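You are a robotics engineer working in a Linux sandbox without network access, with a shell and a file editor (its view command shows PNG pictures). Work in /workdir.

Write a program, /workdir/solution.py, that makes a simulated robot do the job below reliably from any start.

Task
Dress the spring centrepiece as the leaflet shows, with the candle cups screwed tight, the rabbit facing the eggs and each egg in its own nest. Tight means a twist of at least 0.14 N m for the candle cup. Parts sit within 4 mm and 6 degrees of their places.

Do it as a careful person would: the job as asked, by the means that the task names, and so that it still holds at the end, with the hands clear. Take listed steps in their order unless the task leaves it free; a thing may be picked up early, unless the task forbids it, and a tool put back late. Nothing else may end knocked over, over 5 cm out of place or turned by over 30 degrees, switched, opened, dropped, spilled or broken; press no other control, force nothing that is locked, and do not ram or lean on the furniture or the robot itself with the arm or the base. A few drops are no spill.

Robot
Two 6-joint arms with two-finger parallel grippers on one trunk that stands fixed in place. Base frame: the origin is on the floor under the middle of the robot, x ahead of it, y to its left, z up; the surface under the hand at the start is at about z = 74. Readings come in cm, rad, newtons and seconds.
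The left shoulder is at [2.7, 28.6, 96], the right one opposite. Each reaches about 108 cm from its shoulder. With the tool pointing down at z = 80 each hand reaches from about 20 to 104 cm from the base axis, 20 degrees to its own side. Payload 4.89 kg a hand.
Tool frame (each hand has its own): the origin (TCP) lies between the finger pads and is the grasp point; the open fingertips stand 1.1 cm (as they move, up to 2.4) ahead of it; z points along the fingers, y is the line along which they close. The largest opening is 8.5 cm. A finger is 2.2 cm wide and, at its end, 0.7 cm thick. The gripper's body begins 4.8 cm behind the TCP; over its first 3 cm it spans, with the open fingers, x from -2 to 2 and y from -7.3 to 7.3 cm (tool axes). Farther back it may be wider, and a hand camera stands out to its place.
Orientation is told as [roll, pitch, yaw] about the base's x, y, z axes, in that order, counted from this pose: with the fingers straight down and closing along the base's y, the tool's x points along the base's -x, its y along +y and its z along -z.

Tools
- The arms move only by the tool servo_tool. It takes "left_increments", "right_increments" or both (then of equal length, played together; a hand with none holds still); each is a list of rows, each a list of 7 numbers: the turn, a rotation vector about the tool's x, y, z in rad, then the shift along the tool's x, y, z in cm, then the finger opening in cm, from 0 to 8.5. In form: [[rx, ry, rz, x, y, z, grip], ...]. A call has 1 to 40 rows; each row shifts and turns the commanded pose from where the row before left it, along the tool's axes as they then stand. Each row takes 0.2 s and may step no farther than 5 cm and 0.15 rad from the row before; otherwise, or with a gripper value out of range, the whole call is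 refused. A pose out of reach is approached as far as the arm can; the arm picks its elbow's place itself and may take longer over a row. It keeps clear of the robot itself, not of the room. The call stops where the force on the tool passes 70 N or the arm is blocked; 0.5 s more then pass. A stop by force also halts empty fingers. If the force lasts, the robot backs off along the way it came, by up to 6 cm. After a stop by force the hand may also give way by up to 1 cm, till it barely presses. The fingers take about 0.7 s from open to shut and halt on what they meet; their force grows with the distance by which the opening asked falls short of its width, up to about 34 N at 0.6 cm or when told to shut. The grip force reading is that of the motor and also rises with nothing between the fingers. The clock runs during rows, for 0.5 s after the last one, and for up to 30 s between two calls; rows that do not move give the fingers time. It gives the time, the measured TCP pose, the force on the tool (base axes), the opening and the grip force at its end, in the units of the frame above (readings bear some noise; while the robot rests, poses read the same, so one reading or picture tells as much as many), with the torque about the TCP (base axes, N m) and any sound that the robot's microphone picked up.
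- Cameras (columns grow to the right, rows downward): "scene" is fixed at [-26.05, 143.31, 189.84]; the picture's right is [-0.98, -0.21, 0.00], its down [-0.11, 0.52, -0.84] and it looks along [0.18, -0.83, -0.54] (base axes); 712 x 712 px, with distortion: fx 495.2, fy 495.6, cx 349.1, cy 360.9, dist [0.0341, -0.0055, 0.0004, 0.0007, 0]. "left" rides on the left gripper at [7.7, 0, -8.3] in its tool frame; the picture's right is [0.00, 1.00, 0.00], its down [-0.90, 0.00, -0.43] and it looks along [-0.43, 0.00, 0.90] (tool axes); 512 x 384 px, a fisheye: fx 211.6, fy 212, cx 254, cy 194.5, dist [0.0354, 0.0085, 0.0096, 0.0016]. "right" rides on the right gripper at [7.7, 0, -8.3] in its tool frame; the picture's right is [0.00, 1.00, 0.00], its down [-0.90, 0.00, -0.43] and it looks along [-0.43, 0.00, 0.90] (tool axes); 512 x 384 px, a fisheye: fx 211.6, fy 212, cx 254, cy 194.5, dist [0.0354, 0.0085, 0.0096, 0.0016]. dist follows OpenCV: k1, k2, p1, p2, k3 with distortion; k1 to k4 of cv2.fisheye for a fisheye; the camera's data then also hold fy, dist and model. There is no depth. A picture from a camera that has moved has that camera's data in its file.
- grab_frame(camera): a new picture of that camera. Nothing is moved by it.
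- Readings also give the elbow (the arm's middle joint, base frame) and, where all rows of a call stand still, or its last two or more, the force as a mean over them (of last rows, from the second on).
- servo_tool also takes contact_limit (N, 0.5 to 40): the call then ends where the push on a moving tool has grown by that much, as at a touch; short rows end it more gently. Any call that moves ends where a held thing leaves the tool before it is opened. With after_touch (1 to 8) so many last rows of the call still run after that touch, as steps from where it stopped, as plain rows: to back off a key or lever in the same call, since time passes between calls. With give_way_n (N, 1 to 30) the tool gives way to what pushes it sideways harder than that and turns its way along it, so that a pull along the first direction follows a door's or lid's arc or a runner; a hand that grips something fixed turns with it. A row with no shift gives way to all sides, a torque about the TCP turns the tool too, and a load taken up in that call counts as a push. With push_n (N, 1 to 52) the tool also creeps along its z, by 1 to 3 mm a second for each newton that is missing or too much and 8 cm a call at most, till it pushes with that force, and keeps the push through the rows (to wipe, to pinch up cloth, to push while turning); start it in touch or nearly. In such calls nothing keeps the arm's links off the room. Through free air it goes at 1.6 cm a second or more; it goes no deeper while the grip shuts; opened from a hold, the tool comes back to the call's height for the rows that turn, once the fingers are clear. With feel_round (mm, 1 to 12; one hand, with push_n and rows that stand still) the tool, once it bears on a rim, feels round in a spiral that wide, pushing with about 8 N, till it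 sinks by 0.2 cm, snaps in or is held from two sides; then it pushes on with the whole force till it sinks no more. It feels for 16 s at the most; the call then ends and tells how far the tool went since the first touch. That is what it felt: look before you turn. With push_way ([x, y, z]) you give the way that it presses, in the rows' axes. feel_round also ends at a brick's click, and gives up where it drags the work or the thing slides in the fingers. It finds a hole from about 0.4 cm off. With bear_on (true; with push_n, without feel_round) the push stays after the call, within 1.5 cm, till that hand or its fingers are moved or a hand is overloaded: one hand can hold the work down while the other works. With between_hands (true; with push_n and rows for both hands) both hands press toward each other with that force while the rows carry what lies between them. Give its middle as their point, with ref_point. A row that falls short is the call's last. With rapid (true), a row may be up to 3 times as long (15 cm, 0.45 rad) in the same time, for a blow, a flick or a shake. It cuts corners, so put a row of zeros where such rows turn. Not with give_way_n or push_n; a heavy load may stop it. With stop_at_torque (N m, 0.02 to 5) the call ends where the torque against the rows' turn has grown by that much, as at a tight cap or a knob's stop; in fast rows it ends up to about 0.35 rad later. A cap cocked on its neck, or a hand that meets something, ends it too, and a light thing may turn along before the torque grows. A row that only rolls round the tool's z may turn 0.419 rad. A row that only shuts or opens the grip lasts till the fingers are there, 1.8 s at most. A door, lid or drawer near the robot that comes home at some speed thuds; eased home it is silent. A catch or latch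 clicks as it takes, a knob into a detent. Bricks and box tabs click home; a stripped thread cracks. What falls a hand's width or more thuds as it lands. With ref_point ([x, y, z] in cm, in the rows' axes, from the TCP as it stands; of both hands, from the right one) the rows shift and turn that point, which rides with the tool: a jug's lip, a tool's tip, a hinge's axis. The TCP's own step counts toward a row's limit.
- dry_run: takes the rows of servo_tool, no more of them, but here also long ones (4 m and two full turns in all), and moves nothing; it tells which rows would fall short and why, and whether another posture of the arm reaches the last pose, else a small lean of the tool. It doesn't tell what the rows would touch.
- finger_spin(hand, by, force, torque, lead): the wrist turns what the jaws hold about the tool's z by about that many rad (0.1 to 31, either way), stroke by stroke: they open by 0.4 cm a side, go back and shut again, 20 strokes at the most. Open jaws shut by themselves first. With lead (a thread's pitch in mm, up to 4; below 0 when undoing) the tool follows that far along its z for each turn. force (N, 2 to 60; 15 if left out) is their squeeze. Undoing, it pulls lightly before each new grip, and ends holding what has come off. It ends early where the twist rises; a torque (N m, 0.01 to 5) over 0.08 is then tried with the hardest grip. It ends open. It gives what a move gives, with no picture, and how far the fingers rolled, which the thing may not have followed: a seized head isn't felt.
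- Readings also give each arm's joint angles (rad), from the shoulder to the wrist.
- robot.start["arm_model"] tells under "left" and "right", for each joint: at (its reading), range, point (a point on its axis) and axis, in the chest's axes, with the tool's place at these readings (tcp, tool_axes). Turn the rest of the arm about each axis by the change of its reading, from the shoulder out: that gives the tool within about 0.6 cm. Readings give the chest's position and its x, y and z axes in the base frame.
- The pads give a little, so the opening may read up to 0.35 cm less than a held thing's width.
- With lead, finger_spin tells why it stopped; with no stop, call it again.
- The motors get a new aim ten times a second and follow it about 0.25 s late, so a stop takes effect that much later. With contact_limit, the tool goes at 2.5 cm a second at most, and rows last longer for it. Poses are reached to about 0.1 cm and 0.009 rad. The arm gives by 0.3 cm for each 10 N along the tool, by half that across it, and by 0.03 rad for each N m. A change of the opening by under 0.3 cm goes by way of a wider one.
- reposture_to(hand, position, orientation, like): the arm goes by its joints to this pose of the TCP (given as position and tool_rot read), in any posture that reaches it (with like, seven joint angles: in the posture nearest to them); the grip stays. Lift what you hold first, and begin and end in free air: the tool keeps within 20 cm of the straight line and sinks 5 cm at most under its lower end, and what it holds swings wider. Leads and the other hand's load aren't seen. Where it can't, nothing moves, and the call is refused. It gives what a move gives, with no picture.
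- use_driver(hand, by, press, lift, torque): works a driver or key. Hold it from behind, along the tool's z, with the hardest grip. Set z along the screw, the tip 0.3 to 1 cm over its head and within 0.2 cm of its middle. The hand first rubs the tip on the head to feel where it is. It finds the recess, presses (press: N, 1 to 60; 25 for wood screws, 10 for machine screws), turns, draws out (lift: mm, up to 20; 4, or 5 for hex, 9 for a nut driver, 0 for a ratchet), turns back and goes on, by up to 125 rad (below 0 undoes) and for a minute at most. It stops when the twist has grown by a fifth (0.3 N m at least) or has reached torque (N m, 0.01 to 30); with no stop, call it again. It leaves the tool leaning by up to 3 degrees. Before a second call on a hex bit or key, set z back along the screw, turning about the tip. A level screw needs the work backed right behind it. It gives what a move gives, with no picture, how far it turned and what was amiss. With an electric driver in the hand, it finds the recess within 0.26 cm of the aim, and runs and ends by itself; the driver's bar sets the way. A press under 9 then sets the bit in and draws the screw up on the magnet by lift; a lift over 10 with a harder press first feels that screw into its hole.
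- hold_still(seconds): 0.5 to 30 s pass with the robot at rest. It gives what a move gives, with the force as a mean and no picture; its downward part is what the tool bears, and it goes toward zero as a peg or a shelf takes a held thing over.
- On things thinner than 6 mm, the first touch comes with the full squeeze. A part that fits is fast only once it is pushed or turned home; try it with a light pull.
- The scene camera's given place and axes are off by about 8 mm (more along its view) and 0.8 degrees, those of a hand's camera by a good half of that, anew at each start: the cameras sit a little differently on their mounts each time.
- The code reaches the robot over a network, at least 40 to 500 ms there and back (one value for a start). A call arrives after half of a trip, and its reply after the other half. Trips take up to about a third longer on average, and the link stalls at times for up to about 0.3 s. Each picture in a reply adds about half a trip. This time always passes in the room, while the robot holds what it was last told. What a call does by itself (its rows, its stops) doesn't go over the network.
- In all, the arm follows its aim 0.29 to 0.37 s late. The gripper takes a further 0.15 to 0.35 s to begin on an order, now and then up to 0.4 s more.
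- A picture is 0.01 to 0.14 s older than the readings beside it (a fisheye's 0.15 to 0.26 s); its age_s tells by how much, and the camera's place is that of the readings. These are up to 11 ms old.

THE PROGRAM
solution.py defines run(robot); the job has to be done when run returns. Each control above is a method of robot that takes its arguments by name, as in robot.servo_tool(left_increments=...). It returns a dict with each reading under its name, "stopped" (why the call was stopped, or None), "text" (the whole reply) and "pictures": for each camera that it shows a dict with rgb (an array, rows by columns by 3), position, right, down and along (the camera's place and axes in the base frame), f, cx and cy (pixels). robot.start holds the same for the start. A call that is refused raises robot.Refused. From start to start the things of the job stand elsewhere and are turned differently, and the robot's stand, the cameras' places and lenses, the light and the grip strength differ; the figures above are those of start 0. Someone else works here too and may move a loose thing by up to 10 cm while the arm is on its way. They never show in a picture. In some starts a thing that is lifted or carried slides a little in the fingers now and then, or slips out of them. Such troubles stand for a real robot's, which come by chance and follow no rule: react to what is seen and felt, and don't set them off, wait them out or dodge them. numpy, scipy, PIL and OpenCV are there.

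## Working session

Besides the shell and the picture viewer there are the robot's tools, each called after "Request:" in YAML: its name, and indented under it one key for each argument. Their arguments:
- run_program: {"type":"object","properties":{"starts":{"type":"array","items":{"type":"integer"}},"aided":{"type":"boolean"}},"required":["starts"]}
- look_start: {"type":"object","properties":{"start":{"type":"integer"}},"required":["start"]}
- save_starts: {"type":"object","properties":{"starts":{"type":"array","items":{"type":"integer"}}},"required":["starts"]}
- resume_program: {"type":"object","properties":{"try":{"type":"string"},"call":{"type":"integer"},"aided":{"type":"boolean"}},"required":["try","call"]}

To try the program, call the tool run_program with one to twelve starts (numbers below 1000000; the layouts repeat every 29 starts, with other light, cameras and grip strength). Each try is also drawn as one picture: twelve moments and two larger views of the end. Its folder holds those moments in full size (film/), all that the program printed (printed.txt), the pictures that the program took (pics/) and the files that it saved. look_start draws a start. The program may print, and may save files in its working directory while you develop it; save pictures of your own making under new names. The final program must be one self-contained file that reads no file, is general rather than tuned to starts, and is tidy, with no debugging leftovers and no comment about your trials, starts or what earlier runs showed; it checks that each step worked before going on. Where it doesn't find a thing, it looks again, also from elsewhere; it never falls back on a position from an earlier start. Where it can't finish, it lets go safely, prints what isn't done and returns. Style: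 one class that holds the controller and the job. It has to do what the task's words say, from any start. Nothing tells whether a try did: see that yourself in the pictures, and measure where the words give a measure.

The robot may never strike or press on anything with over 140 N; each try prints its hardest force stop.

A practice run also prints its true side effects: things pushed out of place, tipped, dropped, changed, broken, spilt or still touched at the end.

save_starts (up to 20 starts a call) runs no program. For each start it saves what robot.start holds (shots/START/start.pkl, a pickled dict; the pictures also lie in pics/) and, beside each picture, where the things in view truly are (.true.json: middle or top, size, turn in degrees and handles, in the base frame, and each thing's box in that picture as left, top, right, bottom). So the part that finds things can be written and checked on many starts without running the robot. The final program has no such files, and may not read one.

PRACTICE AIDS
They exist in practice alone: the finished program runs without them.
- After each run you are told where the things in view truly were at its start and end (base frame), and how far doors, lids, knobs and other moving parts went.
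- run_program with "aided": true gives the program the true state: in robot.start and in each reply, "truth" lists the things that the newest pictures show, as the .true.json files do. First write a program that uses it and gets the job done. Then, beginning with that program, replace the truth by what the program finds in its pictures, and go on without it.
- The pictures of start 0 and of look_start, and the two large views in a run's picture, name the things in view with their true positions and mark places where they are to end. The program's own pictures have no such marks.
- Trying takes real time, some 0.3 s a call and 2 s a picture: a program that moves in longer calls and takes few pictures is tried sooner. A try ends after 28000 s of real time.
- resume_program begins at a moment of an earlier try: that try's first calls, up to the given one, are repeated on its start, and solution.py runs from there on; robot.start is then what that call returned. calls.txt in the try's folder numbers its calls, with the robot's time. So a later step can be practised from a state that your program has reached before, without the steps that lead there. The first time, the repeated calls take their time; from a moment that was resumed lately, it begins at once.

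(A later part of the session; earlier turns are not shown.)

```bash
cd /workdir; sed -n 330,640p src/s_job.py
```

```text
        """Whether a thing sits in its place, with a second look in doubt; if it doesn't, note where it is."""
        found = self.measure(thing, place, views)
        if not found.good:
            found = self.measure(thing, place, self.look_round(carried(self.bed @ place.pose, thing.kind.core)))
        if found.good:
            thing.pose, thing.views = self.bed @ place.pose, []
        elif found.score > 0.45:
            thing.pose, thing.views, thing.place, place.done = found.pose, found.views[:2], None, False
        else:
            self.lose(thing)
        return found.good

    def check_neighbours(self, thing, views):
        """Whether the loose things round a thing are still where they were; any that has been moved is looked for."""
        near = [other for other in self.things if other is not thing and other.pose is not None
                and not other.place and not other.fresh and gap(other.pose, thing.pose) < 30]
        moved = [other for other in near if is_absent(other.kind, other.pose, views, as_blockers(self.known(other)),
                                                      floor_for(other.kind, other.pose, self.height))]
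        for other in moved:
            self.lose(other)
        for other in moved:
            self.attempt(self.look_for, other)
        return not moved

    # ------------------------------------------------------------ planning

    def rate(self, thing, pose):
        rated = rate_grasps(self.arms, self.scene(thing), thing.kind, pose, thing.kind.holds)
        for (_, number), grasp in rated.items():
            grasp.cost += thing.misses.count(number)
        return rated

    def choose(self, place):
        """The thing for this place that leaves the easiest work for the other places of its kind."""
        loose = [thing for thing in self.things if thing.kind is place.kind and not thing.place]
        if all(thing.pose is None for thing in loose):
            self.look_for(loose[0])
        loose = [thing for thing in loose if thing.pose is not None]
        nearest = min(loose, key=lambda thing: gap(thing.pose, self.bed @ place.pose))
        if len(loose) == 1 or gap(nearest.pose, self.bed @ place.pose) < 3:
            return nearest
        places = [place] + [other for other in self.places if other.kind is place.kind and not other.done and other is not place]
        picks = [self.rate(thing, thing.pose) for thing in loose]
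        puts = [self.rate(nearest, self.bed @ other.pose) for other in places[:len(loose)]]
        least = lambda rated: min([grasp.cost for grasp in rated.values()], default=100)
        costs = np.array([[min(match_grasps(pick, put).cost, least(pick) + least(put) + 7) for pick in picks]
                          for put in puts])
        costs[0] *= 1.2
        return loose[linear_sum_assignment(costs)[1][0]]

    def resting_places(self, thing):
        """For each of some free spots, nearest first: the ways to put a thing down there for a while."""
        kind = thing.kind
        if kind is FENCE:
            yield [place for place in self.places if place.kind is kind and not place.done]
            return
        (front, right, _), (back, left, _) = self.table
        spots = block(np.arange(front + 8, back - 8, 2), np.arange(right + 8, left - 8, 2), [self.height + 2])
        scene = self.scene(thing)
        scene.solids = scene.solids[1:]
        free = room(scene, np.c_[spots, np.zeros(len(spots))][:, None], enough=10.0)
        way = np.linalg.norm(spots - thing.pose[:3, 3], axis=1) + 0.7 * np.linalg.norm(spots - self.bed[:3, 3], axis=1)
        cost = np.where(free > kind.radius + 1, way + 1.5 * (10 - free) ** 2, np.inf)
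        rest = kind.rests[0] if kind.racked else np.eye(3)
        for _ in range(8):
            if cost.min() == np.inf:
                return
            spot, places = spots[cost.argmin()], []
            cost[np.linalg.norm(spots - spot, axis=1) < 9] = np.inf
            for yaw in np.arange(8 if kind.racked or kind.turns == 1 else 1) * np.pi / 4:
                axes = yawed(yaw) @ rest
                pose = frame([*(spot - axes @ kind.middle)[:2], self.height - (kind.corners @ axes[2]).min()], axes)
                places.append(Record(kind=kind, pose=inv(self.bed) @ pose, mouth=pose[2, 3] - self.height))
            yield places

    def plan(self, thing, place):
        """How to take a thing to its place: in one go, or first to a spot from which it can be taken better."""
        picks, puts = self.rate(thing, thing.pose), self.rate(thing, self.bed @ place.pose)
        best = match_grasps(picks, puts)
        best.place = place
        if best.cost > 7.5 and picks and puts:
            for number, rests in enumerate(self.resting_places(thing)):
                for rest in rests:
                    rated = self.rate(thing, self.bed @ rest.pose)
                    first = match_grasps(picks, rated)
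                    first.place, first.cost = rest, first.cost + match_grasps(rated, puts).cost + 1.5
                    best = first if first.cost < best.cost else best
                if number >= 1 and best.cost < 14:
                    break
        if best.cost == np.inf:
            raise LookupError(f"no grasp takes the {thing.kind.name} to its place")
        best.hold = thing.kind.holds[best.number]
        return best

    # ------------------------------------------------------------ handling

    def approach(self, thing, plan):
        """Bring the hand before a thing and look: the tool pose for the grasp, or None if it needs a new plan."""
        hand, kind, before = plan.hand, thing.kind, thing.pose
        self.grip[hand] = min(OPEN, plan.hold.opening + np.clip(plan.pick.room - 0.6, 0, 1.0))
        self.travel(hand, backed(plan.pick.tool, 7), [plan.pick.tool])
        views, blockers = self.look(hand), as_blockers(self.known(thing))
        found = refit(kind, before, views, self.height, blockers)
        if not self.check_neighbours(thing, views):
            return None
        if found.score < 0.45 or np.linalg.norm(carried(found.pose, kind.core) - carried(before, kind.core)) > 1.0:
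            self.lose(thing)
            self.look_for(thing)
            return None
        both = refit(kind, found.pose, views + thing.views, self.height, blockers, 0.3)
        thing.pose = both.pose if both.score > found.score - 0.15 else found.pose
        tool = aligned(kind, before, thing.pose) @ inv(before) @ plan.pick.tool
        return tool if gap(tool, plan.pick.tool) < 0.3 + 0.5 * max(plan.pick.room, 0) else None

    def pick(self, thing, plan, tool):
        """Go down over a thing, shut the fingers and make sure by their opening that they hold it."""
        hand, hold, opening = plan.hand, plan.hold, self.grip[plan.hand]
        self.play(hand, self.line(hand, [backed(tool, 6), tool], 0.5), contact_limit=6)
        if gap(self.tool(hand), tool) < 0.45:
            self.set_grip(hand, 0)
            width = self.reading[hand + "_width"]
            if abs(width - hold.width) < 0.35 + 0.15 * hold.width:
                pose = inv(self.tool(hand)) @ thing.pose
                pose[1, 3] -= carried(pose, hold.point)[1]
                origin = Record(kind=thing.kind, pose=inv(self.bed) @ thing.pose,
                                mouth=thing.pose[2, 3] - self.height + 2 * bool(thing.kind.racked and lean(thing.pose) < 0.15))
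                for other in self.things:
                    other.fresh = False
                self.held = Record(hand=hand, thing=thing, pose=pose, width=width, opening=hold.opening, origin=origin)
                return self.go(hand, [shifted(self.aim[hand], 2.2 * UP)], 0.6)
            self.set_grip(hand, opening)
        self.go(hand, [backed(self.aim[hand], 7)], 1.5)
        thing.misses.append(plan.number)
        raise RuntimeError(f"the fingers missed the {thing.kind.name}")

    def rate_held(self, place):
        """The best tool pose that puts the held thing in this place, as it now sits in the fingers."""
        held = self.held
        hold = Record(tool=inv(held.pose), opening=held.opening, cost=0.0)
        rated = rate_grasps({held.hand: self.arms[held.hand]}, self.scene(held.thing), place.kind, self.bed @ place.pose, [hold])
        return rated.get((held.hand, 0))

    def lower(self, place, tool, feel):
        """Let the held thing down into its place by touch; tells whether it went in."""
        hand, thing = self.held.hand, self.held.thing
        depth = place.mouth - place.pose[2, 3]
        high = lambda: thing.pose[2, 3] - self.height - place.pose[2, 3]
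        press = lambda **options: self.play(hand, [self.aim[hand]] * 4, push_n=8, push_way=(-self.aim[hand][2, :3]).tolist(),
                                            **options)
        self.play(hand, self.line(hand, [shifted(tool, UP * (depth + 0.8)), shifted(tool, -0.7 * UP)], 0.3), contact_limit=4)
        if high() > max(0.3, depth - 0.45) and feel and high() < depth + 0.4:
            press(feel_round=3)
        if 0.3 < high() < depth - 0.45:
            press(give_way_n=2)
        return high() < max(0.35, depth - 0.6) if depth else high() < 0.8

    def put(self, place, grasp):
        """Carry the held thing over a place, look at it there with both cameras, set it in and let go."""
        hand, thing = self.held.hand, self.held.thing
        rise = UP * (place.mouth - place.pose[2, 3] + HOVER)
        tool, touches = grasp.tool, 0
        self.travel(hand, shifted(tool, rise), [tool, backed(tool, 7)])
        self.watch(OTHER[hand], [tool, backed(tool, 7)])
        for _ in range(6):
            views = self.look(*HANDS)
            self.follow_bed(views)
            if self.bed_lost and place is not self.held.origin:
                raise RuntimeError("the bed isn't where it was")
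            self.fit_held(views)
            before, tool = tool, aligned(thing.kind, thing.pose, self.bed @ place.pose) @ inv(self.held.pose)
            if gap(tool, before) > 0.8 or twist(tool, before) > 0.12:
                grasp = self.rate_held(place)
                if grasp is None:
                    raise RuntimeError(f"the {thing.kind.name} has slid too far in the fingers")
                tool = grasp.tool
                self.travel(hand, shifted(tool, rise), [tool, backed(tool, 7)])
                self.watch(OTHER[hand], [tool, backed(tool, 7)])
            elif self.lower(place, tool, feel=touches > 0):
                return self.release(grasp.room)
            else:
                touches += 1
                self.go(hand, [shifted(tool, rise)], 0.6)
        raise RuntimeError(f"the {thing.kind.name} didn't go into its place")

    def release(self, spare):
        held, self.held = self.held, None
        self.set_grip(held.hand, min(OPEN, held.opening + np.clip(spare - 0.6, 0, 1.0)))
        self.go(held.hand, [backed(self.aim[held.hand], 7)], 1.2)

    def put_back(self):
        """Put the held thing back where it was, or else on a free spot."""
        for place in itertools.chain([self.held.origin], *self.resting_places(self.held.thing)):
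            grasp = self.rate_held(place)
            if grasp:
                return self.put(place, grasp)

    def let_go(self):
        """Lower the held thing onto whatever is beneath it, and open the fingers."""
        thing, hand = self.held.thing, self.held.hand
        foot = carried(thing.pose, thing.kind.corners)[:, 2].min()
        self.play(hand, self.line(hand, [shifted(self.aim[hand], UP * (self.height - foot))], 0.4), contact_limit=4)
        self.lose(thing)
        self.release(0.0)

    def spin(self, hand, by):
        """Turn what is between the fingers; tells how far they rolled and whether the twist reached TIGHT."""
        stopped = self.call("finger_spin", hand=hand, by=by, force=15, torque=TIGHT, lead=np.copysign(PITCH, by))
        return abs(self.reading["fingers rolled"]), "torque" in (stopped or "")

    def tighten(self, thing, place):
        """Screw a cup down on its stud; if it binds before the end of the thread, undo it and begin again."""
        upright = [hold for hold in CUP.holds if hold.tool[2, 2] < -0.999][:1]
        rated = rate_grasps(self.arms, self.scene(thing), CUP, self.bed @ place.pose, upright)
        if not rated:
            raise RuntimeError("no hand reaches the candle cup from straight above")
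        (hand, _), grasp = min(rated.items(), key=lambda item: item[1].cost + 0.02 * gap(item[1].tool, self.aim[item[0][0]]))
        self.grip[hand] = 6.5
        self.travel(hand, backed(grasp.tool, 5), [nudged(grasp.tool, [0, 0, 0, 0, 0, k * np.pi / 4]) for k in range(8)])
        self.play(hand, self.line(hand, [grasp.tool], 0.5), contact_limit=6)
        turned = 0.0
        for _ in range(4):
            rolled, tight = self.spin(hand, 24)
            turned += rolled
            if tight and turned > 0.6 * THREAD:
                place.pose = shifted(place.pose, UP * (SCREWED_DOWN - place.pose[2, 3]))
                thing.pose, thing.place, place.done = self.bed @ place.pose, place, True
            elif tight:
                self.spin(hand, -THREAD)
                turned = 0.0
            if place.done or turned > 2.5 * THREAD:
                break
        self.set_grip(hand, 6.5)
        self.go(hand, [shifted(self.aim[hand], 7 * UP)], 1.2)
        if not place.done:
            raise RuntimeError("the candle cup didn't screw down tight")

    # ------------------------------------------------------------ the work

    def attempt(self, step, *arguments):
        """Do a step; if it goes wrong, say why and give the trouble."""
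        try:
            step(*arguments)
        except (RuntimeError, LookupError, self.robot.Refused) as trouble:
            print(f"Trouble: {trouble}.")
            return trouble
        return None

    def fill(self, place):
        """One attempt to bring the right thing a step nearer to its place."""
        if self.bed_lost:
            self.move_bed(self.spot_bed(self.look_round(self.bed[:3, 3])))
            self.bed_lost = False
        thing = self.choose(place)
        plan = self.plan(thing, place)
        tool = self.approach(thing, plan)
        if tool is None:
            return
        self.pick(thing, plan, tool)
        self.put(plan.place, plan.put)
        views = self.look(*HANDS)
        if plan.place is not place:
            found = refit(thing.kind, thing.pose, views, self.height, as_blockers(self.known(thing)), 1.6)
            thing.pose, thing.views = found.pose, views
        elif not self.inspect(thing, place, views):
            raise RuntimeError(f"the {thing.kind.name} doesn't sit right")
        elif thing.kind is CUP:
            self.tighten(thing, place)
        else:
            thing.place, place.done = place, True

    def dress(self):
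        """Fill the open places in the leaflet's order; a candle waits for its cup."""
        for number, place in enumerate(self.places):
            patience = 10 * all(other.done for other in self.places[:number] if gap(other.pose, place.pose) < 2.5)
            while patience > 0 and not place.done:
                patience -= 5 if isinstance(self.attempt(self.fill, place), LookupError) else 1
                for step in (self.put_back, self.let_go):
                    if self.held:
                        self.attempt(step)

    def review(self):
        """Look the work over, and open any place again whose thing no longer sits in it."""
        views = self.tour(LAST_LOOKS)
        for thing in self.things:
            if thing.place and thing.kind is not CUP:
                self.inspect(thing, thing.place, best_views(views, carried(thing.pose, thing.kind.core), 4))

    def run(self):
        if self.attempt(self.get_bearings) is None:
            for _ in range(3):
                self.dress()
                self.attempt(self.review)
                if all(place.done for place in self.places):
                    break
        for hand in HANDS:
            self.attempt(self.travel, hand, pointing([42, SIDE[hand] * 42, 108]))
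        left = [place.kind.name for place in self.places if not place.done]
        print("Not done: " + ", ".join(left) + "." if left else "The centrepiece is dressed.")


def run(robot):
    Centrepiece(robot).run()
```

```bash
cd /workdir; cat src/d_fit.py src/e_find.py src/b_shapes.py
```

```text
# ---------------------------------------------------------------- outlines

NOTHING = np.zeros((0, 4))


def outline(kind, pose, eye, step=0.3):
    """Points on a thing's outline as seen from the eye, and the outline's normals, in the base frame."""
    eye = (eye - pose[:3, 3]) @ pose[:3, :3]
    depth = np.linalg.norm(kind.middle - eye)
    look = (kind.middle - eye) / depth
    across = unit(np.cross(look, [0.31, 0.57, 0.76]))
    plane = np.array([across, np.cross(look, across)]).T
    flatten = lambda p: (p - eye) @ plane * depth / np.maximum((p - eye) @ look, 1.0)[:, None]
    hulls, ends, owners = [], [], []
    for i, piece in enumerate(kind.pieces + kind.rims):
        flat = flatten(piece)
        order = cv2.convexHull(flat.astype(np.float32), returnPoints=False)[:, 0]
        hulls.append(flat[order])
        loop = piece[np.append(order, order[0])]
        run = np.append(0, np.cumsum(np.linalg.norm(np.diff(flat[np.append(order, order[0])], axis=0), axis=1)))
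        n = max(4, int(run[-1] / step))
        at = np.interp((np.arange(n) + 0.5) * run[-1] / n, run, np.arange(len(run)))
        ends.append(np.c_[loop[at.astype(int)], loop[at.astype(int) + 1], at % 1])
        owners += [i] * n
    ends, owners = np.vstack(ends), np.array(owners)
    a, b = ends[:, :3], ends[:, 3:6]
    points = a + (b - a) * ends[:, 6:]
    flat, keep = flatten(points), np.ones(len(points), bool)
    for i, hull in enumerate(hulls[:len(kind.pieces)]):
        keep &= (owners == i) | (owners >= len(kind.pieces)) | ~inside(hull, flat, 0.05)
    if kind.rims:
        keep &= (owners < len(hulls) - 1) | inside(hulls[-2], flat, -0.12)
    return carried(pose, points[keep]), unit(np.cross(b - eye, a - eye))[keep] @ pose[:3, :3].T


def hidden(eye, points, spheres):
    """Which of the points lie behind any of the spheres (x, y, z, radius)."""
    rays, to = unit(points - eye), spheres[:, :3] - eye
    far = np.linalg.norm(to, axis=1) + 1e-6
    axis = unit(rays.mean(0))
    cone = np.arccos(np.clip((rays @ axis).min(), -1, 1)) + np.arcsin(np.minimum(spheres[:, 3] / far, 1))
    near = to @ axis > far * np.cos(np.minimum(cone, np.pi))
    along = rays @ to[near].T
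    return ((far[near] ** 2 - along ** 2 < spheres[near, 3] ** 2) & (along > 0)
            & (along < np.linalg.norm(points - eye, axis=1)[:, None] - 0.8)).any(1)


def find_edges(view, kind, points, normals, reach):
    """For each outline point: how far out along its normal the picture has an edge, how clear it is, and px per cm."""
    pixels = project(view, points)
    way = (project(view, points + 0.02 * normals) - pixels) / 0.02
    scale = np.linalg.norm(way, axis=1) + 1e-6
    span = max(2.0, reach * np.median(scale))
    t = np.arange(-int(2 * span) - 5, int(2 * span) + 4) / 2
    lines = pixels[:, None] + t[:, None] * unit(way)[:, None]
    line = sample(view.tones, lines)
    jump = np.linalg.norm(line[:, 6:] - line[:, 2:-4], axis=2)
    own = 0.35 + 0.65 * np.minimum(sample(likeness(view, kind.tints), lines)[:, 1:-7] / 130, 1)
    t = t[4:-2]
    peak = (jump[:, 1:-1] >= jump[:, 2:]) & (jump[:, 1:-1] > jump[:, :-2])
    merit = np.sqrt(jump[:, 1:-1]) * peak * own * np.exp(-0.5 * (t[1:-1] / span * 1.3) ** 2)
    rows, k = np.arange(len(points)), merit.argmax(1)
    a, b, c = (jump[rows, k + i] for i in range(3))
    clear = np.clip((b - 0.03) / 0.12, 0, 1) * (merit.max(1) > 0) * own[rows, k]
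    return (t[k + 1] + 0.5 * peak_offset(a, b, c)) / scale, clear, scale


def draw_to_edges(kind, pose, views, slack, blockers, floor, reaches, axes):
    """Move an outline onto the edges in the pictures, looking for them within each of the reaches in turn."""
    moved = np.zeros(6)
    for reach in reaches:
        middle = carried(pose, kind.middle)
        normal, pull = np.diag(1 / np.square(slack)), -moved / np.square(slack)
        hits = shown = merit = 0.0
        for view in views:
            eye = view.pose[:3, 3]
            points, normals = outline(kind, pose, eye, max(0.3, kind.radius / 25))
            visible = sees(view, points) & (points[:, 2] > floor) & ~hidden(eye, points, blockers)
            if visible.sum() < 6:
                continue
            out, clear, scale = find_edges(view, kind, points[visible], normals[visible], reach)
            rows = np.c_[normals @ axes, np.cross(points - middle, normals) @ axes][visible]
            noise = np.hypot(0.5 / scale, 0.06 + kind.radius / 300)
            weight = clear / (1 + (out / np.maximum(noise, 0.5 * reach)) ** 2) ** 2 / noise ** 2 / 3
            normal, pull = normal + rows.T @ (rows * weight[:, None]), pull + rows.T @ (weight * out)
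            matched = clear * np.exp(-0.5 * (out / (1.5 * noise)) ** 2)
            hits, shown = hits + matched.sum() / len(points), shown + visible.mean()
            merit += (matched - 0.3).sum()
        step = np.linalg.solve(normal, pull)
        moved += step
        pose = frame(middle + axes @ step[:3], turn(axes @ step[3:])) @ shifted(pose, -middle)
    return Record(pose=pose, score=hits / max(shown, 0.4), shown=shown, merit=merit, views=views)


def fit(kind, pose, views, slack, blockers=NOTHING, floor=-np.inf, reach=0.8, axes=np.eye(3)):
    """Fit a thing's outline to pictures. slack: how far it may shift along the axes and turn about them."""
    reaches = [reach] + [r for r in (1.2, 0.8, 0.5, 0.3, 0.2, 0.15) if kind.radius / 60 < r < reach]
    fits = [draw_to_edges(kind, pose, views, slack, blockers, floor, reaches, axes)]
    if kind.rims:
        # Rings inside one another can settle a wall's thickness off, so start again all round.
        fits += [draw_to_edges(kind, shifted(fits[0].pose, by), views, slack, blockers, floor, (0.25, 0.2, 0.15), axes)
                 for by in lathe([(0.38, 0)], 6)]
    found = max(fits, key=lambda found: found.merit)
    if kind.turns == 24:
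        axis = found.pose[:3, 2]
        spin = np.arctan2(axis[1], axis[0]) if lean(found.pose) > 0.15 else 0.0
        found.pose = frame(found.pose[:3, 3], turn(swing(UP, axis)) @ yawed(spin))
    return found


def insight(kind, pose, eye, blockers):
    """What a picture from the eye would tell about the place of a thing's foot and its turn, as an information matrix."""
    points, normals = outline(kind, pose, eye, 0.5)
    rows = np.c_[normals, np.cross(points - pose[:3, 3], normals)][~hidden(eye, points, blockers)]
    return rows.T @ rows / (0.01 + (np.linalg.norm(eye - pose[:3, 3]) / 250) ** 2)


def is_absent(kind, pose, views, blockers, floor):
    """Whether the pictures plainly show a thing's spot without the thing."""
    found = draw_to_edges(kind, pose, views, [0.5, 0.5, 0.2, 0.03, 0.03, 0.1], blockers, floor, (0.6, 0.3, 0.2), np.eye(3))
    return found.shown > 0.45 and found.score < 0.3


def sweep(kind, pose, views, shifts, band):
    """The shift at which the outline best parts the thing's colours from others: that contrast, and the pose."""
    total = np.zeros(len(shifts))
    for view in views:
        points, normals = outline(kind, pose, view.pose[:3, 3], max(0.5, kind.radius / 12))
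        visible = sees(view, points)
        if visible.sum() > 5:
            pixels = project(view, points[visible])
            slopes = project(view, points[visible, None] + np.eye(3)) - pixels[:, None]
            out = band * np.einsum("nk,nkp->np", normals[visible], slopes)
            pixels = (pixels + np.tensordot(shifts, slopes, (1, 1))).astype(np.float32)
            inner, outer = (sample(likeness(view, kind.tints), pixels + s * out.astype(np.float32)) for s in (-1, 1))
            total += (inner.sum(1) - 0.8 * outer.sum(1)) / 255
    return total.max(), shifted(pose, shifts[total.argmax()])


def best_views(views, point, count):
    """The nearest views that have this point in the picture."""
    around = point + 1.5 * np.vstack([np.eye(3), -np.eye(3)])
    rank = lambda view: np.linalg.norm(view.pose[:3, 3] - point) / (sees(view, around).mean() + 0.01)
    return [view for view in sorted(views, key=rank)[:count] if sees(view, around).any()]


# ---------------------------------------------------------------- finding things

def evidence(views, spots, blur=0.7):
    """A function that tells, for each spot, how well the pictures agree that a material is there."""
    pixels = [project(view, spots).astype(np.float32) for view in views]
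    weights = [(sample(view.free, p) * (40 / np.linalg.norm(spots - view.pose[:3, 3], axis=-1)) ** 3).astype(np.float32)
               for view, p in zip(views, pixels)]
    sigmas = [blur * view.focal[0] / (view.pose[2, 3] - spots[..., 2].mean()) for view in views]
    return lambda picture: sum(w * sample(cv2.GaussianBlur(picture(view).astype(np.float32), (0, 0), sigma), p)
                               for view, p, w, sigma in zip(views, pixels, weights, sigmas)) / (sum(weights) + 0.1)


def find_table(views, height):
    """The lowest and the highest corner of the wooden table top."""
    spots = grid(np.arange(10, 135, 0.5), np.arange(-100, 100, 0.5), [height])[:, :, 0]
    wood = evidence(views, spots, 0.3)(lambda view: nearness(view, "wood")) > 0.25
    _, labels, stats, _ = cv2.connectedComponentsWithStats(
        cv2.morphologyEx(wood.astype(np.uint8), cv2.MORPH_OPEN, np.ones((5, 5))))
    patch = spots[np.isin(labels, 1 + np.flatnonzero(stats[1:, cv2.CC_STAT_AREA] > 600))]
    return (patch.min(0), patch.max(0)) if len(patch) else None


def find_leaflet(views, bed):
    """The leaflet's stand, which faces the robot from behind the bed."""
    shifts = block(np.arange(9, 36, 0.8), np.arange(-14, 14, 0.8), [0])
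    _, pose = max((sweep(LEAFLET, frame(bed[:3, 3], yawed(yaw)), views, shifts, 1.0) for yaw in (-0.06, 0, 0.06)),
                  key=lambda trial: trial[0])
    return fit(LEAFLET, pose, views, [2, 2, 0.01, 0.001, 0.001, 0.1], reach=2.0)


def over_table(view, table, leaflet):
    """Mask of the pixels that show the table top or what is on it, without the leaflet."""
    if "table" not in view.maps:
        corners = block(*np.transpose(table)[:2], table[0][2:])[[0, 1, 3, 2, 0]]
        border = np.vstack([np.linspace(a, b, 40) for a, b in zip(corners, corners[1:])])
        mask = cv2.fillPoly(np.zeros_like(view.free), [np.round(project(view, border)).astype(np.int32)], 1)
        view.maps["table"] = mask * view.free * ~silhouette(view, [carried(leaflet, p) for p in LEAFLET.pieces], 3)
    return view.maps["table"]


def postures(kind, fallen):
    """The turns in which a thing may be found: standing, or lying in any of its ways."""
    yaws = np.arange(24) * np.pi / 12
    standing = [yawed(yaw) for yaw in yaws[:24 // kind.turns]]
    lying = [yawed(yaw) @ rest for rest in kind.rests for yaw in yaws[:24 if abs(rest[2, 2]) < 0.99 else 1]]
    return standing + lying if fallen else standing


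def floor_for(kind, pose, height):
    """The height below which a thing is hidden, where it stands in a hole."""
    return height + BED_TOP if lean(pose) < 0.15 and (kind.racked or pose[2, 3] > height + 0.6) else -np.inf


def refit(kind, pose, views, height, blockers, reach=0.8):
    """Fit a thing that is at rest, making use of the table or the rack where it stands on one."""
    floor = floor_for(kind, pose, height)
    if lean(pose) < 0.15 and abs(pose[2, 3] - height - kind.racked) < 0.6:
        pose = frame([*pose[:2, 3], height + kind.racked], yawed(heading(pose)))
        tilting = 0.02 if kind.racked else 0.001
        return fit(kind, pose, views, [2, 2, 0.01, tilting, tilting, 0.5], blockers, floor, reach)
    return fit(kind, pose, views, [2, 2, 0.5, 0.2, 0.2, 0.5], blockers, floor, reach)


def recognise(kind, spot, fallen, views, height, blockers):
    """The best fit of a thing whose core lies near the spot: first roughly, then about the core that was found."""
    views = best_views(views, spot, 3)
    best = Record(pose=frame(spot - kind.core), score=0.0, shown=0.0, merit=0.0, views=views)
    for roam, offset in ((kind.roam, 0.0), (0.4, 0.13)):
        step = max(0.4, roam / 7)
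        across = np.arange(-roam, roam + 0.01, step)
        trials = []
        for axes in yawed(offset) @ postures(kind, fallen):
            pose = frame(spot - axes @ kind.core, axes)
            foot = carried(pose, kind.corners)[:, 2].min() - height
            levels = (0, 0.9, 1.8, 2.7) if fallen else (kind.racked,)
            levels = [level - foot for level in levels if abs(level - foot) < roam + (0.6 if fallen else 2.5)]
            if levels:
                trials.append(sweep(kind, pose, views, block(across, across, levels), max(0.3, 0.6 * step)))
        for contrast, pose in sorted(trials, key=lambda trial: -trial[0])[:3]:
            found = refit(kind, pose, views, height, blockers, 2.5 * step) if contrast > 2 else best
            best = found if found.merit > best.merit else best
        spot = carried(best.pose, kind.core)
        if not 0.3 < best.score < 0.78 or len(trials) == 1:
            break
    return best


def as_blockers(things):
    """Spheres that stand for these things where they may hide something."""
    clouds = [np.c_[carried(thing.pose, thing.kind.cloud), np.full(len(thing.kind.cloud), 0.45)] for thing in things]
    return np.vstack([NOTHING] + clouds)


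def search(kind, count, fallen, views, spots, strength, height, known):
    """The best fits of up to count things of a kind, tried where its colour is strongest and no known thing is."""
    blockers = as_blockers(known)
    taken = cKDTree(np.vstack([blockers[:, :3], -UP]))
    spots, strength = spots[strength > 0.15], strength[strength > 0.15]
    strength[taken.query(spots, distance_upper_bound=1.6)[0] < 1.5] = 0
    fits = []
    for _ in range(count + 8):
        if not strength.any() or sum(found.score > 0.68 for found in fits) >= count:
            break
        spot = spots[strength.argmax()]
        found = recognise(kind, spot, fallen, views, height, blockers)
        strength[np.linalg.norm((spots - spot)[:, :2], axis=1) < 2.5] = 0
        core = carried(found.pose, kind.core)
        if found.score > 0.5 and taken.query(core)[0] > 1.2:
            footprint = cKDTree(carried(found.pose, kind.cloud)[:, :2])
            strength[footprint.query(spots[:, :2], distance_upper_bound=1.6)[0] < 1.5] = 0
            rivals = [other for other in fits if np.linalg.norm(carried(other.pose, kind.core) - core) < 2.5]
            fits = [other for other in fits if all(other is not rival for rival in rivals)]
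            fits.append(max(rivals + [found], key=lambda found: found.merit))
    return sorted(fits, key=lambda found: -found.score)[:count]


# ---------------------------------------------------------------- the bed and the hand

BED_TOP = 2.83
RINGS = np.array([(a, side * b, radius) for side in (1, -1) for a, b, radius in [
    (7.88, 15.2, 0.52), (7.88, 6.8, 0.52), (7.88, 4.2, 0.52), (3.49, 14.9, 0.62), (-6.6, 14.9, 0.62),
    (-2.0, 12.2, 0.84), (-2.81, 6.25, 0.84), (-6.6, 9.39, 1.93), (-6.6, 3.12, 1.93)]] + [(2.18, 0, 3.08)])


def fingertip(width):
    """How far the fingertips stand ahead of the TCP at this opening."""
    return np.sqrt(5.7 ** 2 - (width / 2 - 0.55) ** 2) - 3.25


def gripper_pieces(width):
    """Convex pieces of the gripper that its own camera can see, in the tool frame."""
    tip, y = fingertip(width), width / 2
    pieces = [block([-2.1, 2.1], np.linspace(-2.6, 2.6, 5), [-4.8, -8])]
    for s in (1, -1):
        knuckle = block([-1.6, 1.6], [s * y, s * (y + 2.3)], [tip - 3.9, tip - 5])
        pieces.append(np.vstack([block([-1.15, 1.15], [s * y, s * (y + 0.8)], [tip]),
                                 block([-1.15, 1.15], [s * y, s * (y + 1.5)], [tip - 1.2, tip - 4.2])]))
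        pieces.append(np.vstack([knuckle, block([-2, 2], s * np.linspace(1.5, 7.3, 4), [-6.8])]))
        pieces.append(block([-2, 2], s * np.linspace(1.5, 7.5, 4), [-6.8, -9.5]))
    return pieces
```

```bash
cd /workdir; cat src/c_cam.py dev/hooks.py dev/fake.py dev/odd.py; cat dev/lib.py
```

```text
# ---------------------------------------------------------------- pictures

TONE_SPREAD = np.float32([0.16, 0.08, 0.08])


def project(view, points):
    """Pixel of each point in a fisheye picture."""
    d = (np.asarray(points, float) - view.pose[:3, 3]) @ view.pose[:3, :3]
    r = np.hypot(d[..., 0], d[..., 1]) + 1e-9
    t = np.minimum(np.arctan2(r, d[..., 2]), 1.5)
    t2, k = t * t, view.dist
    scale = t * (1 + t2 * (k[0] + t2 * (k[1] + t2 * (k[2] + t2 * k[3])))) / r
    return view.centre + view.focal * d[..., :2] * scale[..., None]


def sample(image, pixels):
    """Bilinear samples of an image, zero outside it."""
    flat = np.asarray(pixels, np.float32).reshape(-1, 2)
    padded = np.zeros((1024 * (len(flat) // 1024 + 1), 2), np.float32)
    padded[:len(flat)] = flat
    out = cv2.remap(image, padded.reshape(-1, 1024, 2), None, cv2.INTER_LINEAR)
    return out.reshape((-1,) + image.shape[2:])[:len(flat)].reshape(np.shape(pixels)[:-1] + image.shape[2:])


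def silhouette(view, pieces, grow=0):
    """Mask of the pixels that these convex point sets cover."""
    mask = np.zeros(view.rgb.shape[:2], np.uint8)
    for piece in pieces:
        hull = cv2.convexHull(project(view, piece).astype(np.float32))
        cv2.fillConvexPoly(mask, np.round(hull * 8).astype(np.int32), 1, shift=3)
    if grow:
        mask = cv2.dilate(mask, cv2.getStructuringElement(cv2.MORPH_ELLIPSE, (2 * grow + 1,) * 2))
    return mask > 0


def tones(rgb):
    """Log brightness and two log colour ratios: their steps don't depend on exposure or colour cast."""
    r, g, b = np.moveaxis(np.log(np.asarray(rgb, np.float32) + 25), -1, 0)
    return np.stack([(r + 2 * g + b) / 4, 2.0 * (r - g), 1.2 * (g - b)], -1)


def make_view(picture, hand, mount, grippers):
    """A picture with its camera, its tones balanced on the table's wood and the pixels that no gripper covers."""
    tool = grippers[hand][0]
    view = Record(hand=hand, tool=tool, pose=tool @ mount, picture=picture, grippers=grippers, maps={},
                  rgb=picture["rgb"], dist=picture["dist"], centre=np.array([picture["cx"], picture["cy"]]),
                  focal=np.array([picture["f"], picture["fy"]]))
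    rows, columns = view.rgb.shape[:2]
    free = np.linalg.norm(grid(np.arange(rows), np.arange(columns))[..., ::-1] - view.centre, axis=2) < 0.48 * columns
    free[[0, 1, -2, -1]] = False
    pieces = [carried(pose, piece) for pose, width in grippers.values() for piece in gripper_pieces(width)]
    ahead = [piece for piece in pieces if (unit(piece - view.pose[:3, 3]) @ view.pose[:3, 2]).max() > 0.3]
    view.free = (free & ~silhouette(view, ahead, 2)).astype(np.uint8)
    view.tones = tones(cv2.GaussianBlur(view.rgb.astype(np.float32), (0, 0), 0.6))
    off = (view.tones - tones(TINTS["wood"][1]))[::2, ::2][view.free[::2, ::2] > 0]
    woody = off[(np.abs(off) < [0.7, 0.16, 0.14]).all(1)]
    if len(woody) > 600:
        view.tones -= np.median(woody, 0) * [0.8, 1, 1]
    return view


def sees(view, points):
    return sample(view.free, project(view, points)) > 0


def nearness(view, tint):
    """For each pixel, how near its tones come to the shades of a material."""
    if tint not in view.maps:
        shades = tones(TINTS[tint]) / TONE_SPREAD
        pixels = view.tones / TONE_SPREAD
        least = np.inf
        for a, b in zip(shades, shades[1:]):
            along = (pixels - a) @ unit(b - a).astype(np.float32)
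            past = along - np.clip(along, 0, np.linalg.norm(b - a))
            least = np.minimum(least, np.square(pixels - a) @ np.ones(3, np.float32) - along ** 2 + past ** 2)
        view.maps[tint] = ((1 + least / 4) ** -3).astype(np.float16)
    return view.maps[tint].astype(np.float32)


def likeness(view, tints):
    """For each pixel, from 0 to 255: whether it shows one of these materials rather than table or moss."""
    key = tuple(tints)
    if key not in view.maps:
        own = np.max([nearness(view, tint) for tint in tints], 0)
        view.maps[key] = (255 * own / (own + nearness(view, "wood") + nearness(view, "moss") + 0.04)).astype(np.uint8)
    return view.maps[key]


def peak_offset(a, b, c):
    """Where the parabola through three samples peaks, from the middle one."""
    return np.clip(0.5 * (a - c) / np.minimum(a - 2 * b + c, -1e-6), -1, 1)


def find_rings(view, bed, reach, sweep):
    """The bed's cream rings near a guess of its pose: their numbers and pixels, and the pose that they suggest."""
    res = 12
    half = np.array([12.0, 19.0]) + reach + 18 * sweep
    flat = grid(*[np.arange(-h, h, 1 / res) for h in half], [BED_TOP])[:, :, 0]
    pixels = project(view, carried(bed, flat))
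    light = sample(view.rgb.astype(np.float32) @ np.float32([1, 0, 1]), pixels)
    seen = sample(view.free, pixels).astype(np.float32)
    maps = {}
    for radius in set(RINGS[:, 2]):
        n = int((radius + 0.35) * res)
        d = np.linalg.norm(grid(*[np.arange(-n, n + 1) / res] * 2), axis=2)
        ring = np.exp(-0.5 * ((d - radius) / 0.13) ** 2).astype(np.float32)
        match = np.pad(cv2.matchTemplate(light, ring, cv2.TM_CCOEFF_NORMED), n)
        maps[radius] = np.maximum(match, 0) * (cv2.blur(seen, (2 * n + 1,) * 2) > 0.97)
    broad = {radius: cv2.dilate(m, np.ones((3, 3))) for radius, m in maps.items()}
    shifts = grid(*[np.arange(-reach, reach + 0.01, 0.15)] * 2).reshape(-1, 2)
    best = (-1.0, 0.0, None)
    for angle in np.arange(-sweep, sweep + 0.001, 0.012):
        spots = RINGS[:, :2] @ yawed(angle)[:2, :2].T + half
        total = sum(sample(broad[r], ((spot + shifts) * res)[:, ::-1]) ** 2 for spot, r in zip(spots, RINGS[:, 2]))
        if total.max() > best[0]:
            best = (total.max(), angle, shifts[total.argmax()])
    moved = frame([*best[2], 0], yawed(best[1]))
    numbers, found = [], []
    for k, (a, b, radius) in enumerate(RINGS):
        i, j = np.round((carried(moved, [a, b, 0])[:2] + half) * res).astype(int)
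        window = maps[radius][i - 5:i + 6, j - 5:j + 6]
        u, v = np.unravel_index(window.argmax(), window.shape)
        if window[u, v] > 0.55 and 0 < u < 10 and 0 < v < 10 and window[u - 1:u + 2, v - 1:v + 2].min() > 0:
            spot = [i - 5 + u + peak_offset(*window[u - 1:u + 2, v]), j - 5 + v + peak_offset(*window[u, v - 1:v + 2])]
            numbers.append(k)
            found.append([*(np.array(spot) / res - half), BED_TOP])
    return Record(numbers=numbers, pixels=project(view, carried(bed, np.reshape(found, (-1, 3)))), bed=bed @ moved)


def ring_errors(view, rings, bed):
    spots = np.c_[RINGS[rings.numbers, :2], np.full(len(rings.numbers), BED_TOP)]
    return (project(view, carried(bed, spots)) - rings.pixels).ravel()


def find_bed(view, height):
    """Rings of the largest green patch in the picture."""
    flat = grid(np.arange(20, 120, 0.5), np.arange(-70, 70, 0.5), [height + BED_TOP])[:, :, 0]
    r, g, b = sample(view.rgb, project(view, flat)).transpose(2, 0, 1)
    green = ((g > 0.98 * r) & (g > 1.3 * b + 5) & sees(view, flat)).astype(np.uint8)
    count, labels, stats, _ = cv2.connectedComponentsWithStats(cv2.morphologyEx(green, cv2.MORPH_OPEN, np.ones((3, 3))))
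    if count < 2:
        return None
    patch = flat[labels == 1 + stats[1:, cv2.CC_STAT_AREA].argmax()][:, :2]
    centre, size, angle = cv2.minAreaRect(patch.astype(np.float32))
    angle = np.radians(angle) + (np.pi / 2 if size[0] > size[1] else 0)
    options = [find_rings(view, frame([*centre, height], yawed(angle + k)), 5.0, 0.12) for k in (0, np.pi)]
    best = max(options, key=lambda rings: len(rings.numbers))
    return best if len(best.numbers) >= 8 else None


def calibrate(views, mounts, bed, reach, sweep):
    """The cameras' mounts and the bed's pose that best explain the rings, and how many fit in each camera."""
    sightings = [(view, find_rings(view, bed, reach, sweep)) for view in views]
    sightings = [(view, rings) for view, rings in sightings if len(rings.numbers) > 3]
    slack = np.array([1, 1, 1, 0.02, 0.02, 0.02] * 2 + [3, 3, 0.1, 0.1])

    def unpack(p):
        return ({hand: nudged(mounts[hand], p[6 * i:6 * i + 6]) for i, hand in enumerate(HANDS)},
                nudged(bed, [*p[12:15], 0, 0, p[15]]))

    def errors(p):
        tried, pose = unpack(p)
        for view, _ in sightings:
            view.pose = view.tool @ tried[view.hand]
        return np.concatenate([0.3 * p / slack] + [ring_errors(view, rings, pose) for view, rings in sightings])

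    solved = least_squares(errors, np.zeros(16), loss="soft_l1", f_scale=0.3, x_scale=slack).x
    fitting = np.linalg.norm(errors(solved)[16:].reshape(-1, 2), axis=1) < 1.0
    hands = np.array([view.hand for view, rings in sightings for _ in rings.numbers], str)
    return (*unpack(solved), [fitting[hands == hand].sum() for hand in HANDS])




# ================================================================ development only
import pickle, time, traceback, resource
np.set_printoptions(precision=2, suppress=True, linewidth=200)
_log = open('log.txt', 'w'); _crops = []; _records = []
def say(*a): print(*a, file=_log, flush=True)
def _crop(v, kind, pose, label, size=150):
    c=carried(pose,kind.middle); e=v.pose[:3,3]; l=unit(c-e); half=kind.radius+1.2
    r=unit(np.cross(l,UP+[.01,0,0])); dn=np.cross(l,r)
    g=grid(*[np.linspace(-half,half,size)]*2); im=np.ascontiguousarray(sample(v.rgb,project(v,c+g[...,:1]*dn+g[...,1:]*r)))
    pts,n=outline(kind,pose,e,.3); q=e+(pts-e)*(np.linalg.norm(c-e)/((pts-e)@l))[:,None]-c
    for a in q: cv2.circle(im,(int(round((a@r/half+1)*(size-1)/2)),int(round((a@dn/half+1)*(size-1)/2))),0,(0,255,255),-1)
    cv2.putText(im,label,(1,10),0,.36,(255,255,0),1); _crops.append(im)
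def _sheet():
    for k in range(0,len(_crops),70):
        ims=_crops[k:k+70]
        while len(ims)%10: ims.append(ims[0]*0)
        cv2.imwrite(f'sheet{k//70}.jpg',np.vstack([np.hstack(ims[i:i+10]) for i in range(0,len(ims),10)])[...,::-1])
    pickle.dump(_records,open('records.pkl','wb'))
_fit=fit; _last=[None]
def fit(*a,**k):
    _last[0]=_fit(*a,**k); return _last[0]
def _err(kind,pose,goal):
    i=aligned(kind,pose,goal); return '%s %s'%(carried(pose,kind.core)-carried(i,kind.core),np.round(np.degrees(turn_vector(pose[:3,:3]@i[:3,:3].T)),1))
class Dev(Centrepiece):
    n=0
    def at(self): return '[%d %.0f]'%(self.n,self.reading['t'])
    def call(self,name,**k):
        self.n+=1
        try: return super().call(name,**k)
        except self.robot.Refused as e: say(self.at(),'REFUSED',name,e); raise
        finally:
            r=self.reading; o={a:b for a,b in k.items() if 'incr' not in a and a not in('seconds','push_way')}
            h=k.get('hand') or ('left' if 'left_increments' in k else 'right')
            snd=[l for l in r.get('text','').split('\n') if 'sound' in l.lower() or 'heard' in l.lower()]
            if (r['stopped'] and not ('contact_limit' in o and o['contact_limit']==4 and 'as much as was asked' in r['stopped'])) or name=='finger_spin' or 'push_n' in o or snd:
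                say(self.at(),'  ',name,h,o,r['stopped'],r[h+'_wrist_force'],r[h+'_width'],r.get('fingers rolled') if name=='finger_spin' else '',self.tool(h)[:3,3],snd or '')
    def look(self,*hands):
        vs=super().look(*hands)
        for v in vs:
            self.n+=1; v.n=self.n
            _records.append(dict(n=self.n,aim=dict(self.aim),grip=dict(self.grip),table=self.table,hand=v.hand,pose=v.pose,grippers=v.grippers,bed=self.bed,mount=self.mounts[v.hand],things=[(t.kind.name,t.pose) for t in self.known()],held=self.held and self.held.thing.kind.name))
        return vs
    def get_bearings(self):
        super().get_bearings()
        say(self.at(),'bed',self.bed[:3,3],'%.2f'%np.degrees(heading(self.bed)),'missing',[t.kind.name for t in self.things if t.pose is None],'cpu %.0f'%time.process_time())
        for t in self.things:
            if t.pose is not None: _crop(t.views[0],t.kind,t.pose,t.kind.name)
    def find_missing(self,views,fallen,near=None):
        m=[t for t in self.things if t.pose is None]; super().find_missing(views,fallen,near)
        if fallen:
            for t in m:
                say(self.at(),'SEARCH',t.kind.name,t.last,None if t.pose is None else (carried(t.pose,t.kind.core),round(np.degrees(lean(t.pose)))))
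                if t.pose is not None: _crop(t.views[0],t.kind,t.pose,'%d found'%self.n)
    def plan(self,thing,place):
        p=super().plan(thing,place); tl=lambda T:np.degrees(np.arccos(min(1,-T[2,2])))
        say(self.at(),'PLAN',thing.kind.name,thing.pose[:3,3],'lean %.0f'%np.degrees(lean(thing.pose)),p.hand,'RELAY' if p.place is not place else '',p.place.pose[:3,3],'cost %.1f tilt %.0f %.0f room %.1f %.1f'%(p.cost,tl(p.pick.tool),tl(p.put.tool),p.pick.room,p.put.room),'cpu %.0f'%time.process_time())
        return p
    def approach(self,thing,plan):
        b=thing.pose; look=self.look; seen=[]
        self.look=lambda *h:(seen.extend(look(*h)),seen[-len(h):])[1]
        try: r=super().approach(thing,plan)
        finally: del self.look
        say(self.at(),'  near %.2f'%_last[0].score,None if thing.pose is None else _err(thing.kind,thing.pose,b),'' if r is not None else 'AGAIN')
        _crop(seen[0],thing.kind,thing.pose if len(seen)==1 else b,'%d near'%seen[0].n)
        return r
    def pick(self,thing,plan,tool):
        super().pick(thing,plan,tool); say(self.at(),'  width',self.held.width,self.reading[plan.hand+'_width'])
    def follow_bed(self,views):
        b=self.bed; super().follow_bed(views)
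        self.note='bed %s %s'%((inv(b)@self.bed)[:2,3],'LOST' if self.bed_lost else '')
    def check_neighbours(self,thing,views):
        r=super().check_neighbours(thing,views)
        if not r: say(self.at(),'  NEIGHBOUR moved')
        return r
    def attempt(self,step,*a):
        r=super().attempt(step,*a)
        if r is not None: say(self.at(),'TROUBLE',step.__name__,repr(r))
        return r
    def review(self):
        say(self.at(),'REVIEW'); super().review()
    def lose(self,thing):
        say(self.at(),'  lose',thing.kind.name,thing.pose[:3,3]); super().lose(thing)
    def fit_held(self,views):
        t=self.held.thing; b=t.pose; f=super().fit_held(views)
        say(self.at(),'  held %.2f/%.1f'%(f.score,f.shown),_err(t.kind,t.pose,b),self.note)
        for v in views: _crop(v,t.kind,t.pose,'%d held %.2f'%(v.n,f.score))
        return f
    def lower(self,place,tool,feel):
        t=self.held.thing; h=self.held.hand; r=super().lower(place,tool,feel)
        say(self.at(),'  lower',r if r else 'FAILED',(inv(self.bed)@t.pose)[:3,3]-place.pose[:3,3],self.reading[h+'_wrist_force'])
        return r
    def measure(self,thing,place,views):
        f=super().measure(thing,place,views)
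        say(self.at(),'  inspect',thing.kind.name,f.good if f.good else 'FAILED','%.2f/%.1f'%(f.score,f.shown),_err(thing.kind,f.pose,self.bed@place.pose))
        for v in views[:1 if thing.place and f.good else 2]: _crop(v,thing.kind,f.pose,'%d in %.2f'%(getattr(v,'n',0),f.score))
        return f
    def fill(self,place):
        if LIMIT and self.n>LIMIT: raise KeyboardInterrupt
        super().fill(place)
def run(robot):
    d=Dev(robot)
    try: PREPARE(d); d.run()
    except KeyboardInterrupt: print('limit')
    except Exception: traceback.print_exc(); say(traceback.format_exc())
    finally:
        _sheet(); print(d.at(),'cpu %.0f mem %d'%(time.process_time(),resource.getrusage(0).ru_maxrss/1024))
LIMIT=1100
PREPARE=lambda d:None
exec(open('/workdir/dev/lib.py').read()); exec(open('/workdir/src/s_job.py').read())
def offline(s):
    class Rb: Refused=ValueError; start=pickle.load(open(f'/workdir/shots/{s}/start.pkl','rb'))
    return Centrepiece(Rb)
def at_record(name,n):
    R=Run(name); s=int(name.split('start')[1])%29; c=offline(s); v=R.view(n); r=v.rec
    c.bed=r['bed']; c.height=c.bed[2,3]; c.table=r.get('table') or world(s)['table']
    c.mounts={h:[x for x in R.rec if x['hand']==h][-1]['mount'] for h in HANDS}
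    for t in v.things:
        if t.kind is LEAFLET: c.leaflet.pose=t.pose
        else: [o for o in c.things if o.kind is t.kind and o.pose is None][0].pose=t.pose
    first=[x for x in R.rec if x['n']>50][0]
    c.solids=furniture(c.table)+racks([Record(kind=KIND[k],pose=p) for k,p in first['things']],c.height)
    for h,(T,w) in r['grippers'].items(): c.aim[h]=T; c.grip[h]=w; c.reading[h+'_width']=w
    if r['held']:
        _,_,h,t=min((np.linalg.norm(carried(t.pose,t.kind.core)-T[:3,3]),id(t),h,t) for t in c.known() if t.kind.name==r['held'] for h,(T,w) in r['grippers'].items())
        c.held=Record(hand=h,thing=t,pose=inv(c.aim[h])@t.pose,width=r['grippers'][h][1],opening=r['grippers'][h][1]+1)
    return c
import sys,re,itertools
# prints only the unusual lines of a log, each with the plan it belongs to
for d in sys.argv[1:]:
    print('=====',d); plan=None; last=None; rep=0; review=False
    for l in open(d+'/log.txt'):
        l=re.sub(r' +',' ',l.rstrip()); l=re.sub(r'stopped in row \d+ \(\w+ hand\):|; the commanded pose.*?(?= \[)| cpu \d+','',l)
        body=l.split('] ',1)[-1]
        if 'REVIEW' in l: plan=l; continue
        if 'PLAN' in l:
            plan=l; c=float(re.search(r'cost ([\d.]+)',l).group(1))
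            if c<8.5: continue
        else:
            odd=any(w in l for w in('TROUBLE','SEARCH','NEIGH','AGAIN','LOST','REFUSED','lose','Trace','Error','File','HAND','DROP')) or ('inspect' in l and 'FAILED' in l) or ('servo_tool' in l and 'feel_round' not in l) or "['" in l and 'missing' in l
            m=re.search(r'held ([\d.]+)/[\d.]+ \[(.*?)\] \[(.*?)\]',l)
            if m: odd=odd or float(m.group(1))<.48 or max(abs(float(x)) for x in m.group(2).split())>.45 or max(abs(float(x)) for x in m.group(3).split())>9
            if 'lower FAILED' in l: rep+=1; odd=odd or rep>1
            if 'lower True' in l: rep=0
            if not odd: continue
        if body==last: continue
        last=body
        if plan: print(plan[:150]); 
        if plan!=l: print('    ',l[:190])
        plan=None
import pickle,glob,os,sys,time
ROOT='/workdir'
for f in sorted(glob.glob(ROOT+'/src/[a-r]_*.py')): exec(compile(open(f).read(),f,'exec'))
np.set_printoptions(precision=2,suppress=True,linewidth=170)
def dataset(s):
    return pickle.load(open(sorted(glob.glob(f'{ROOT}/runs/0[01][0-9]_start{s}/data.pkl'))[-1],'rb'))
def truth(d):
    T={}
    for e in d:
        t=e['truth']; t=t['things'] if isinstance(t,dict) else t
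        for x in t or []: T[(x['name'],tuple(x['centre']))]=x
    return list(T.values())
def calibrated(s):
    f=f'{ROOT}/dev/cache/cal{s}.pkl'; d=dataset(s)
    if not os.path.exists(f):
        os.makedirs(ROOT+'/dev/cache',exist_ok=True)
        tb=[t for t in truth(d) if 'bed' in t['name']][0]
        bed0=frame([*tb['centre'][:2],74],yawed(np.radians(tb['yaw']+90)))
        vs=[make_view(e['pic'],e['hand'],e['mount'],{e['hand']:(e['tool'],e['width'])}) for e in d]
        m0={e['hand']:e['mount'] for e in d}
        rs=[find_rings(v,bed0,1.5,0.036) for v in vs]
        def un(p): return {h:nudged(m0[h],p[6*i:6*i+6]) for i,h in enumerate(HANDS)},frame(bed0[:3,3]+[p[12],p[13],0],bed0[:3,:3]@yawed(p[14]))
        def res(p):
            m,bed=un(p); e=[]
            for v,r in zip(vs,rs):
                v.pose=v.tool@m[v.hand]
                if len(r.numbers)>3: e.append(ring_errors(v,r,bed))
            return np.concatenate(e)
        pickle.dump(un(least_squares(res,np.zeros(15),loss='soft_l1',f_scale=.3).x),open(f,'wb'))
    m,bed=pickle.load(open(f,'rb'))
    vs=[make_view(e['pic'],e['hand'],m[e['hand']],{e['hand']:(e['tool'],e['width'])}) for e in d]
    for v,e in zip(vs,d): v.tag=e['tag']
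    return vs,bed,truth(d),m
def tile(ims,n,name='a'):
    ims=list(ims)
    while len(ims)%n: ims.append(ims[0]*0)
    cv2.imwrite(f'{ROOT}/dev/{name}.png',np.clip(np.vstack([np.hstack(ims[i:i+n]) for i in range(0,len(ims),n)]),0,255).astype(np.uint8)[...,::-1])
STAND=[2,2,1e-3,1e-3,1e-3,1.]; FREE=[2,2,2,.5,.5,.5]
def crop(v,body,pose,half=None,size=240,others=()):
    c=carried(pose,body.middle); e=v.pose[:3,3]; l=unit(c-e); half=half or body.radius+1
    r=unit(np.cross(l,UP+[.01,0,0])); dn=np.cross(l,r)
    g=grid(*[np.linspace(-half,half,size)]*2); im=np.ascontiguousarray(sample(v.rgb,project(v,c+g[...,:1]*dn+g[...,1:]*r)))
    for b,p in [(body,pose),*others]:
        pts,n=outline(b,p,e,.2); q=e+(pts-e)*(np.linalg.norm(c-e)/((pts-e)@l))[:,None]-c
        for a in q: cv2.circle(im,(int(round((a@r/half+1)*(size-1)/2)),int(round((a@dn/half+1)*(size-1)/2))),0,(0,255,255),-1)
    return im
def nearest(vs,p,n=4):
    ok=[v for v in vs if sample(v.free,project(v,np.array([p]*2)))[0]>.99]
    return sorted(ok,key=lambda v:np.linalg.norm(v.pose[:3,3]-p))[:n]
def xviews(run,s):
    m,bed=pickle.load(open(f'{ROOT}/dev/cache/cal{s}.pkl','rb')); d=pickle.load(open(f'{ROOT}/runs/{run}_start{s}/x.pkl','rb'))
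    vs=[make_view(e['pic'],e['hand'],m[e['hand']],{e['hand']:(e['tool'],e['width'])}) for e in d]
    for v,e in zip(vs,d): v.tag=e['tag']; v.tools=e['tools']; v.truth=e['truth']
    return vs,bed
KIND={k.name:k for k in [CARROT,BALL,GREEN,YELLOW,BLUE,PINK,FENCE,RABBIT,TALL,SHORT,SPOOL,CUP,LEAFLET]}
def world(s):
    w=pickle.load(open(f'{ROOT}/dev/cache/world{s}.pkl','rb')); w['things']=[Record(kind=KIND[n],pose=p) for n,p in w['things']]; return w
import json
KIND['bed']=BED
class Run:
    def __init__(s,name):
        s.dir=f'{ROOT}/runs/{name}'; s.rec=pickle.load(open(s.dir+'/records.pkl','rb'))
        fs=[f for f in sorted(glob.glob(s.dir+'/pics/*.png'),key=lambda f:int(os.path.basename(f).split('_')[0])) if not os.path.basename(f).startswith('000')]
        fs=fs[len(fs)-len(s.rec):]
        s.by={r['n']:(r,f) for r,f in zip(s.rec,fs)}
    def view(s,n):
        r,f=s.by[n]; pic=json.load(open(f[:-4]+'.json')); pic['rgb']=cv2.imread(f)[...,::-1].copy()
        v=make_view(pic,r['hand'],r['mount'] if n>50 else [x for x in s.rec if x['hand']==r['hand']][-1]['mount'],r['grippers']); v.n=n; v.rec=r
        v.things=[Record(kind=KIND[k],pose=p) for k,p in r['things']]; return v
    def show(s,ns,cols=3,scale=1,name='a'):
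        ims=[]
        for n in ns:
            im=cv2.resize(s.view(n).rgb,None,fx=scale,fy=scale); cv2.putText(im,str(n),(4,16),0,.6,(255,255,0),2); ims.append(im)
        tile(ims,cols,name)
```

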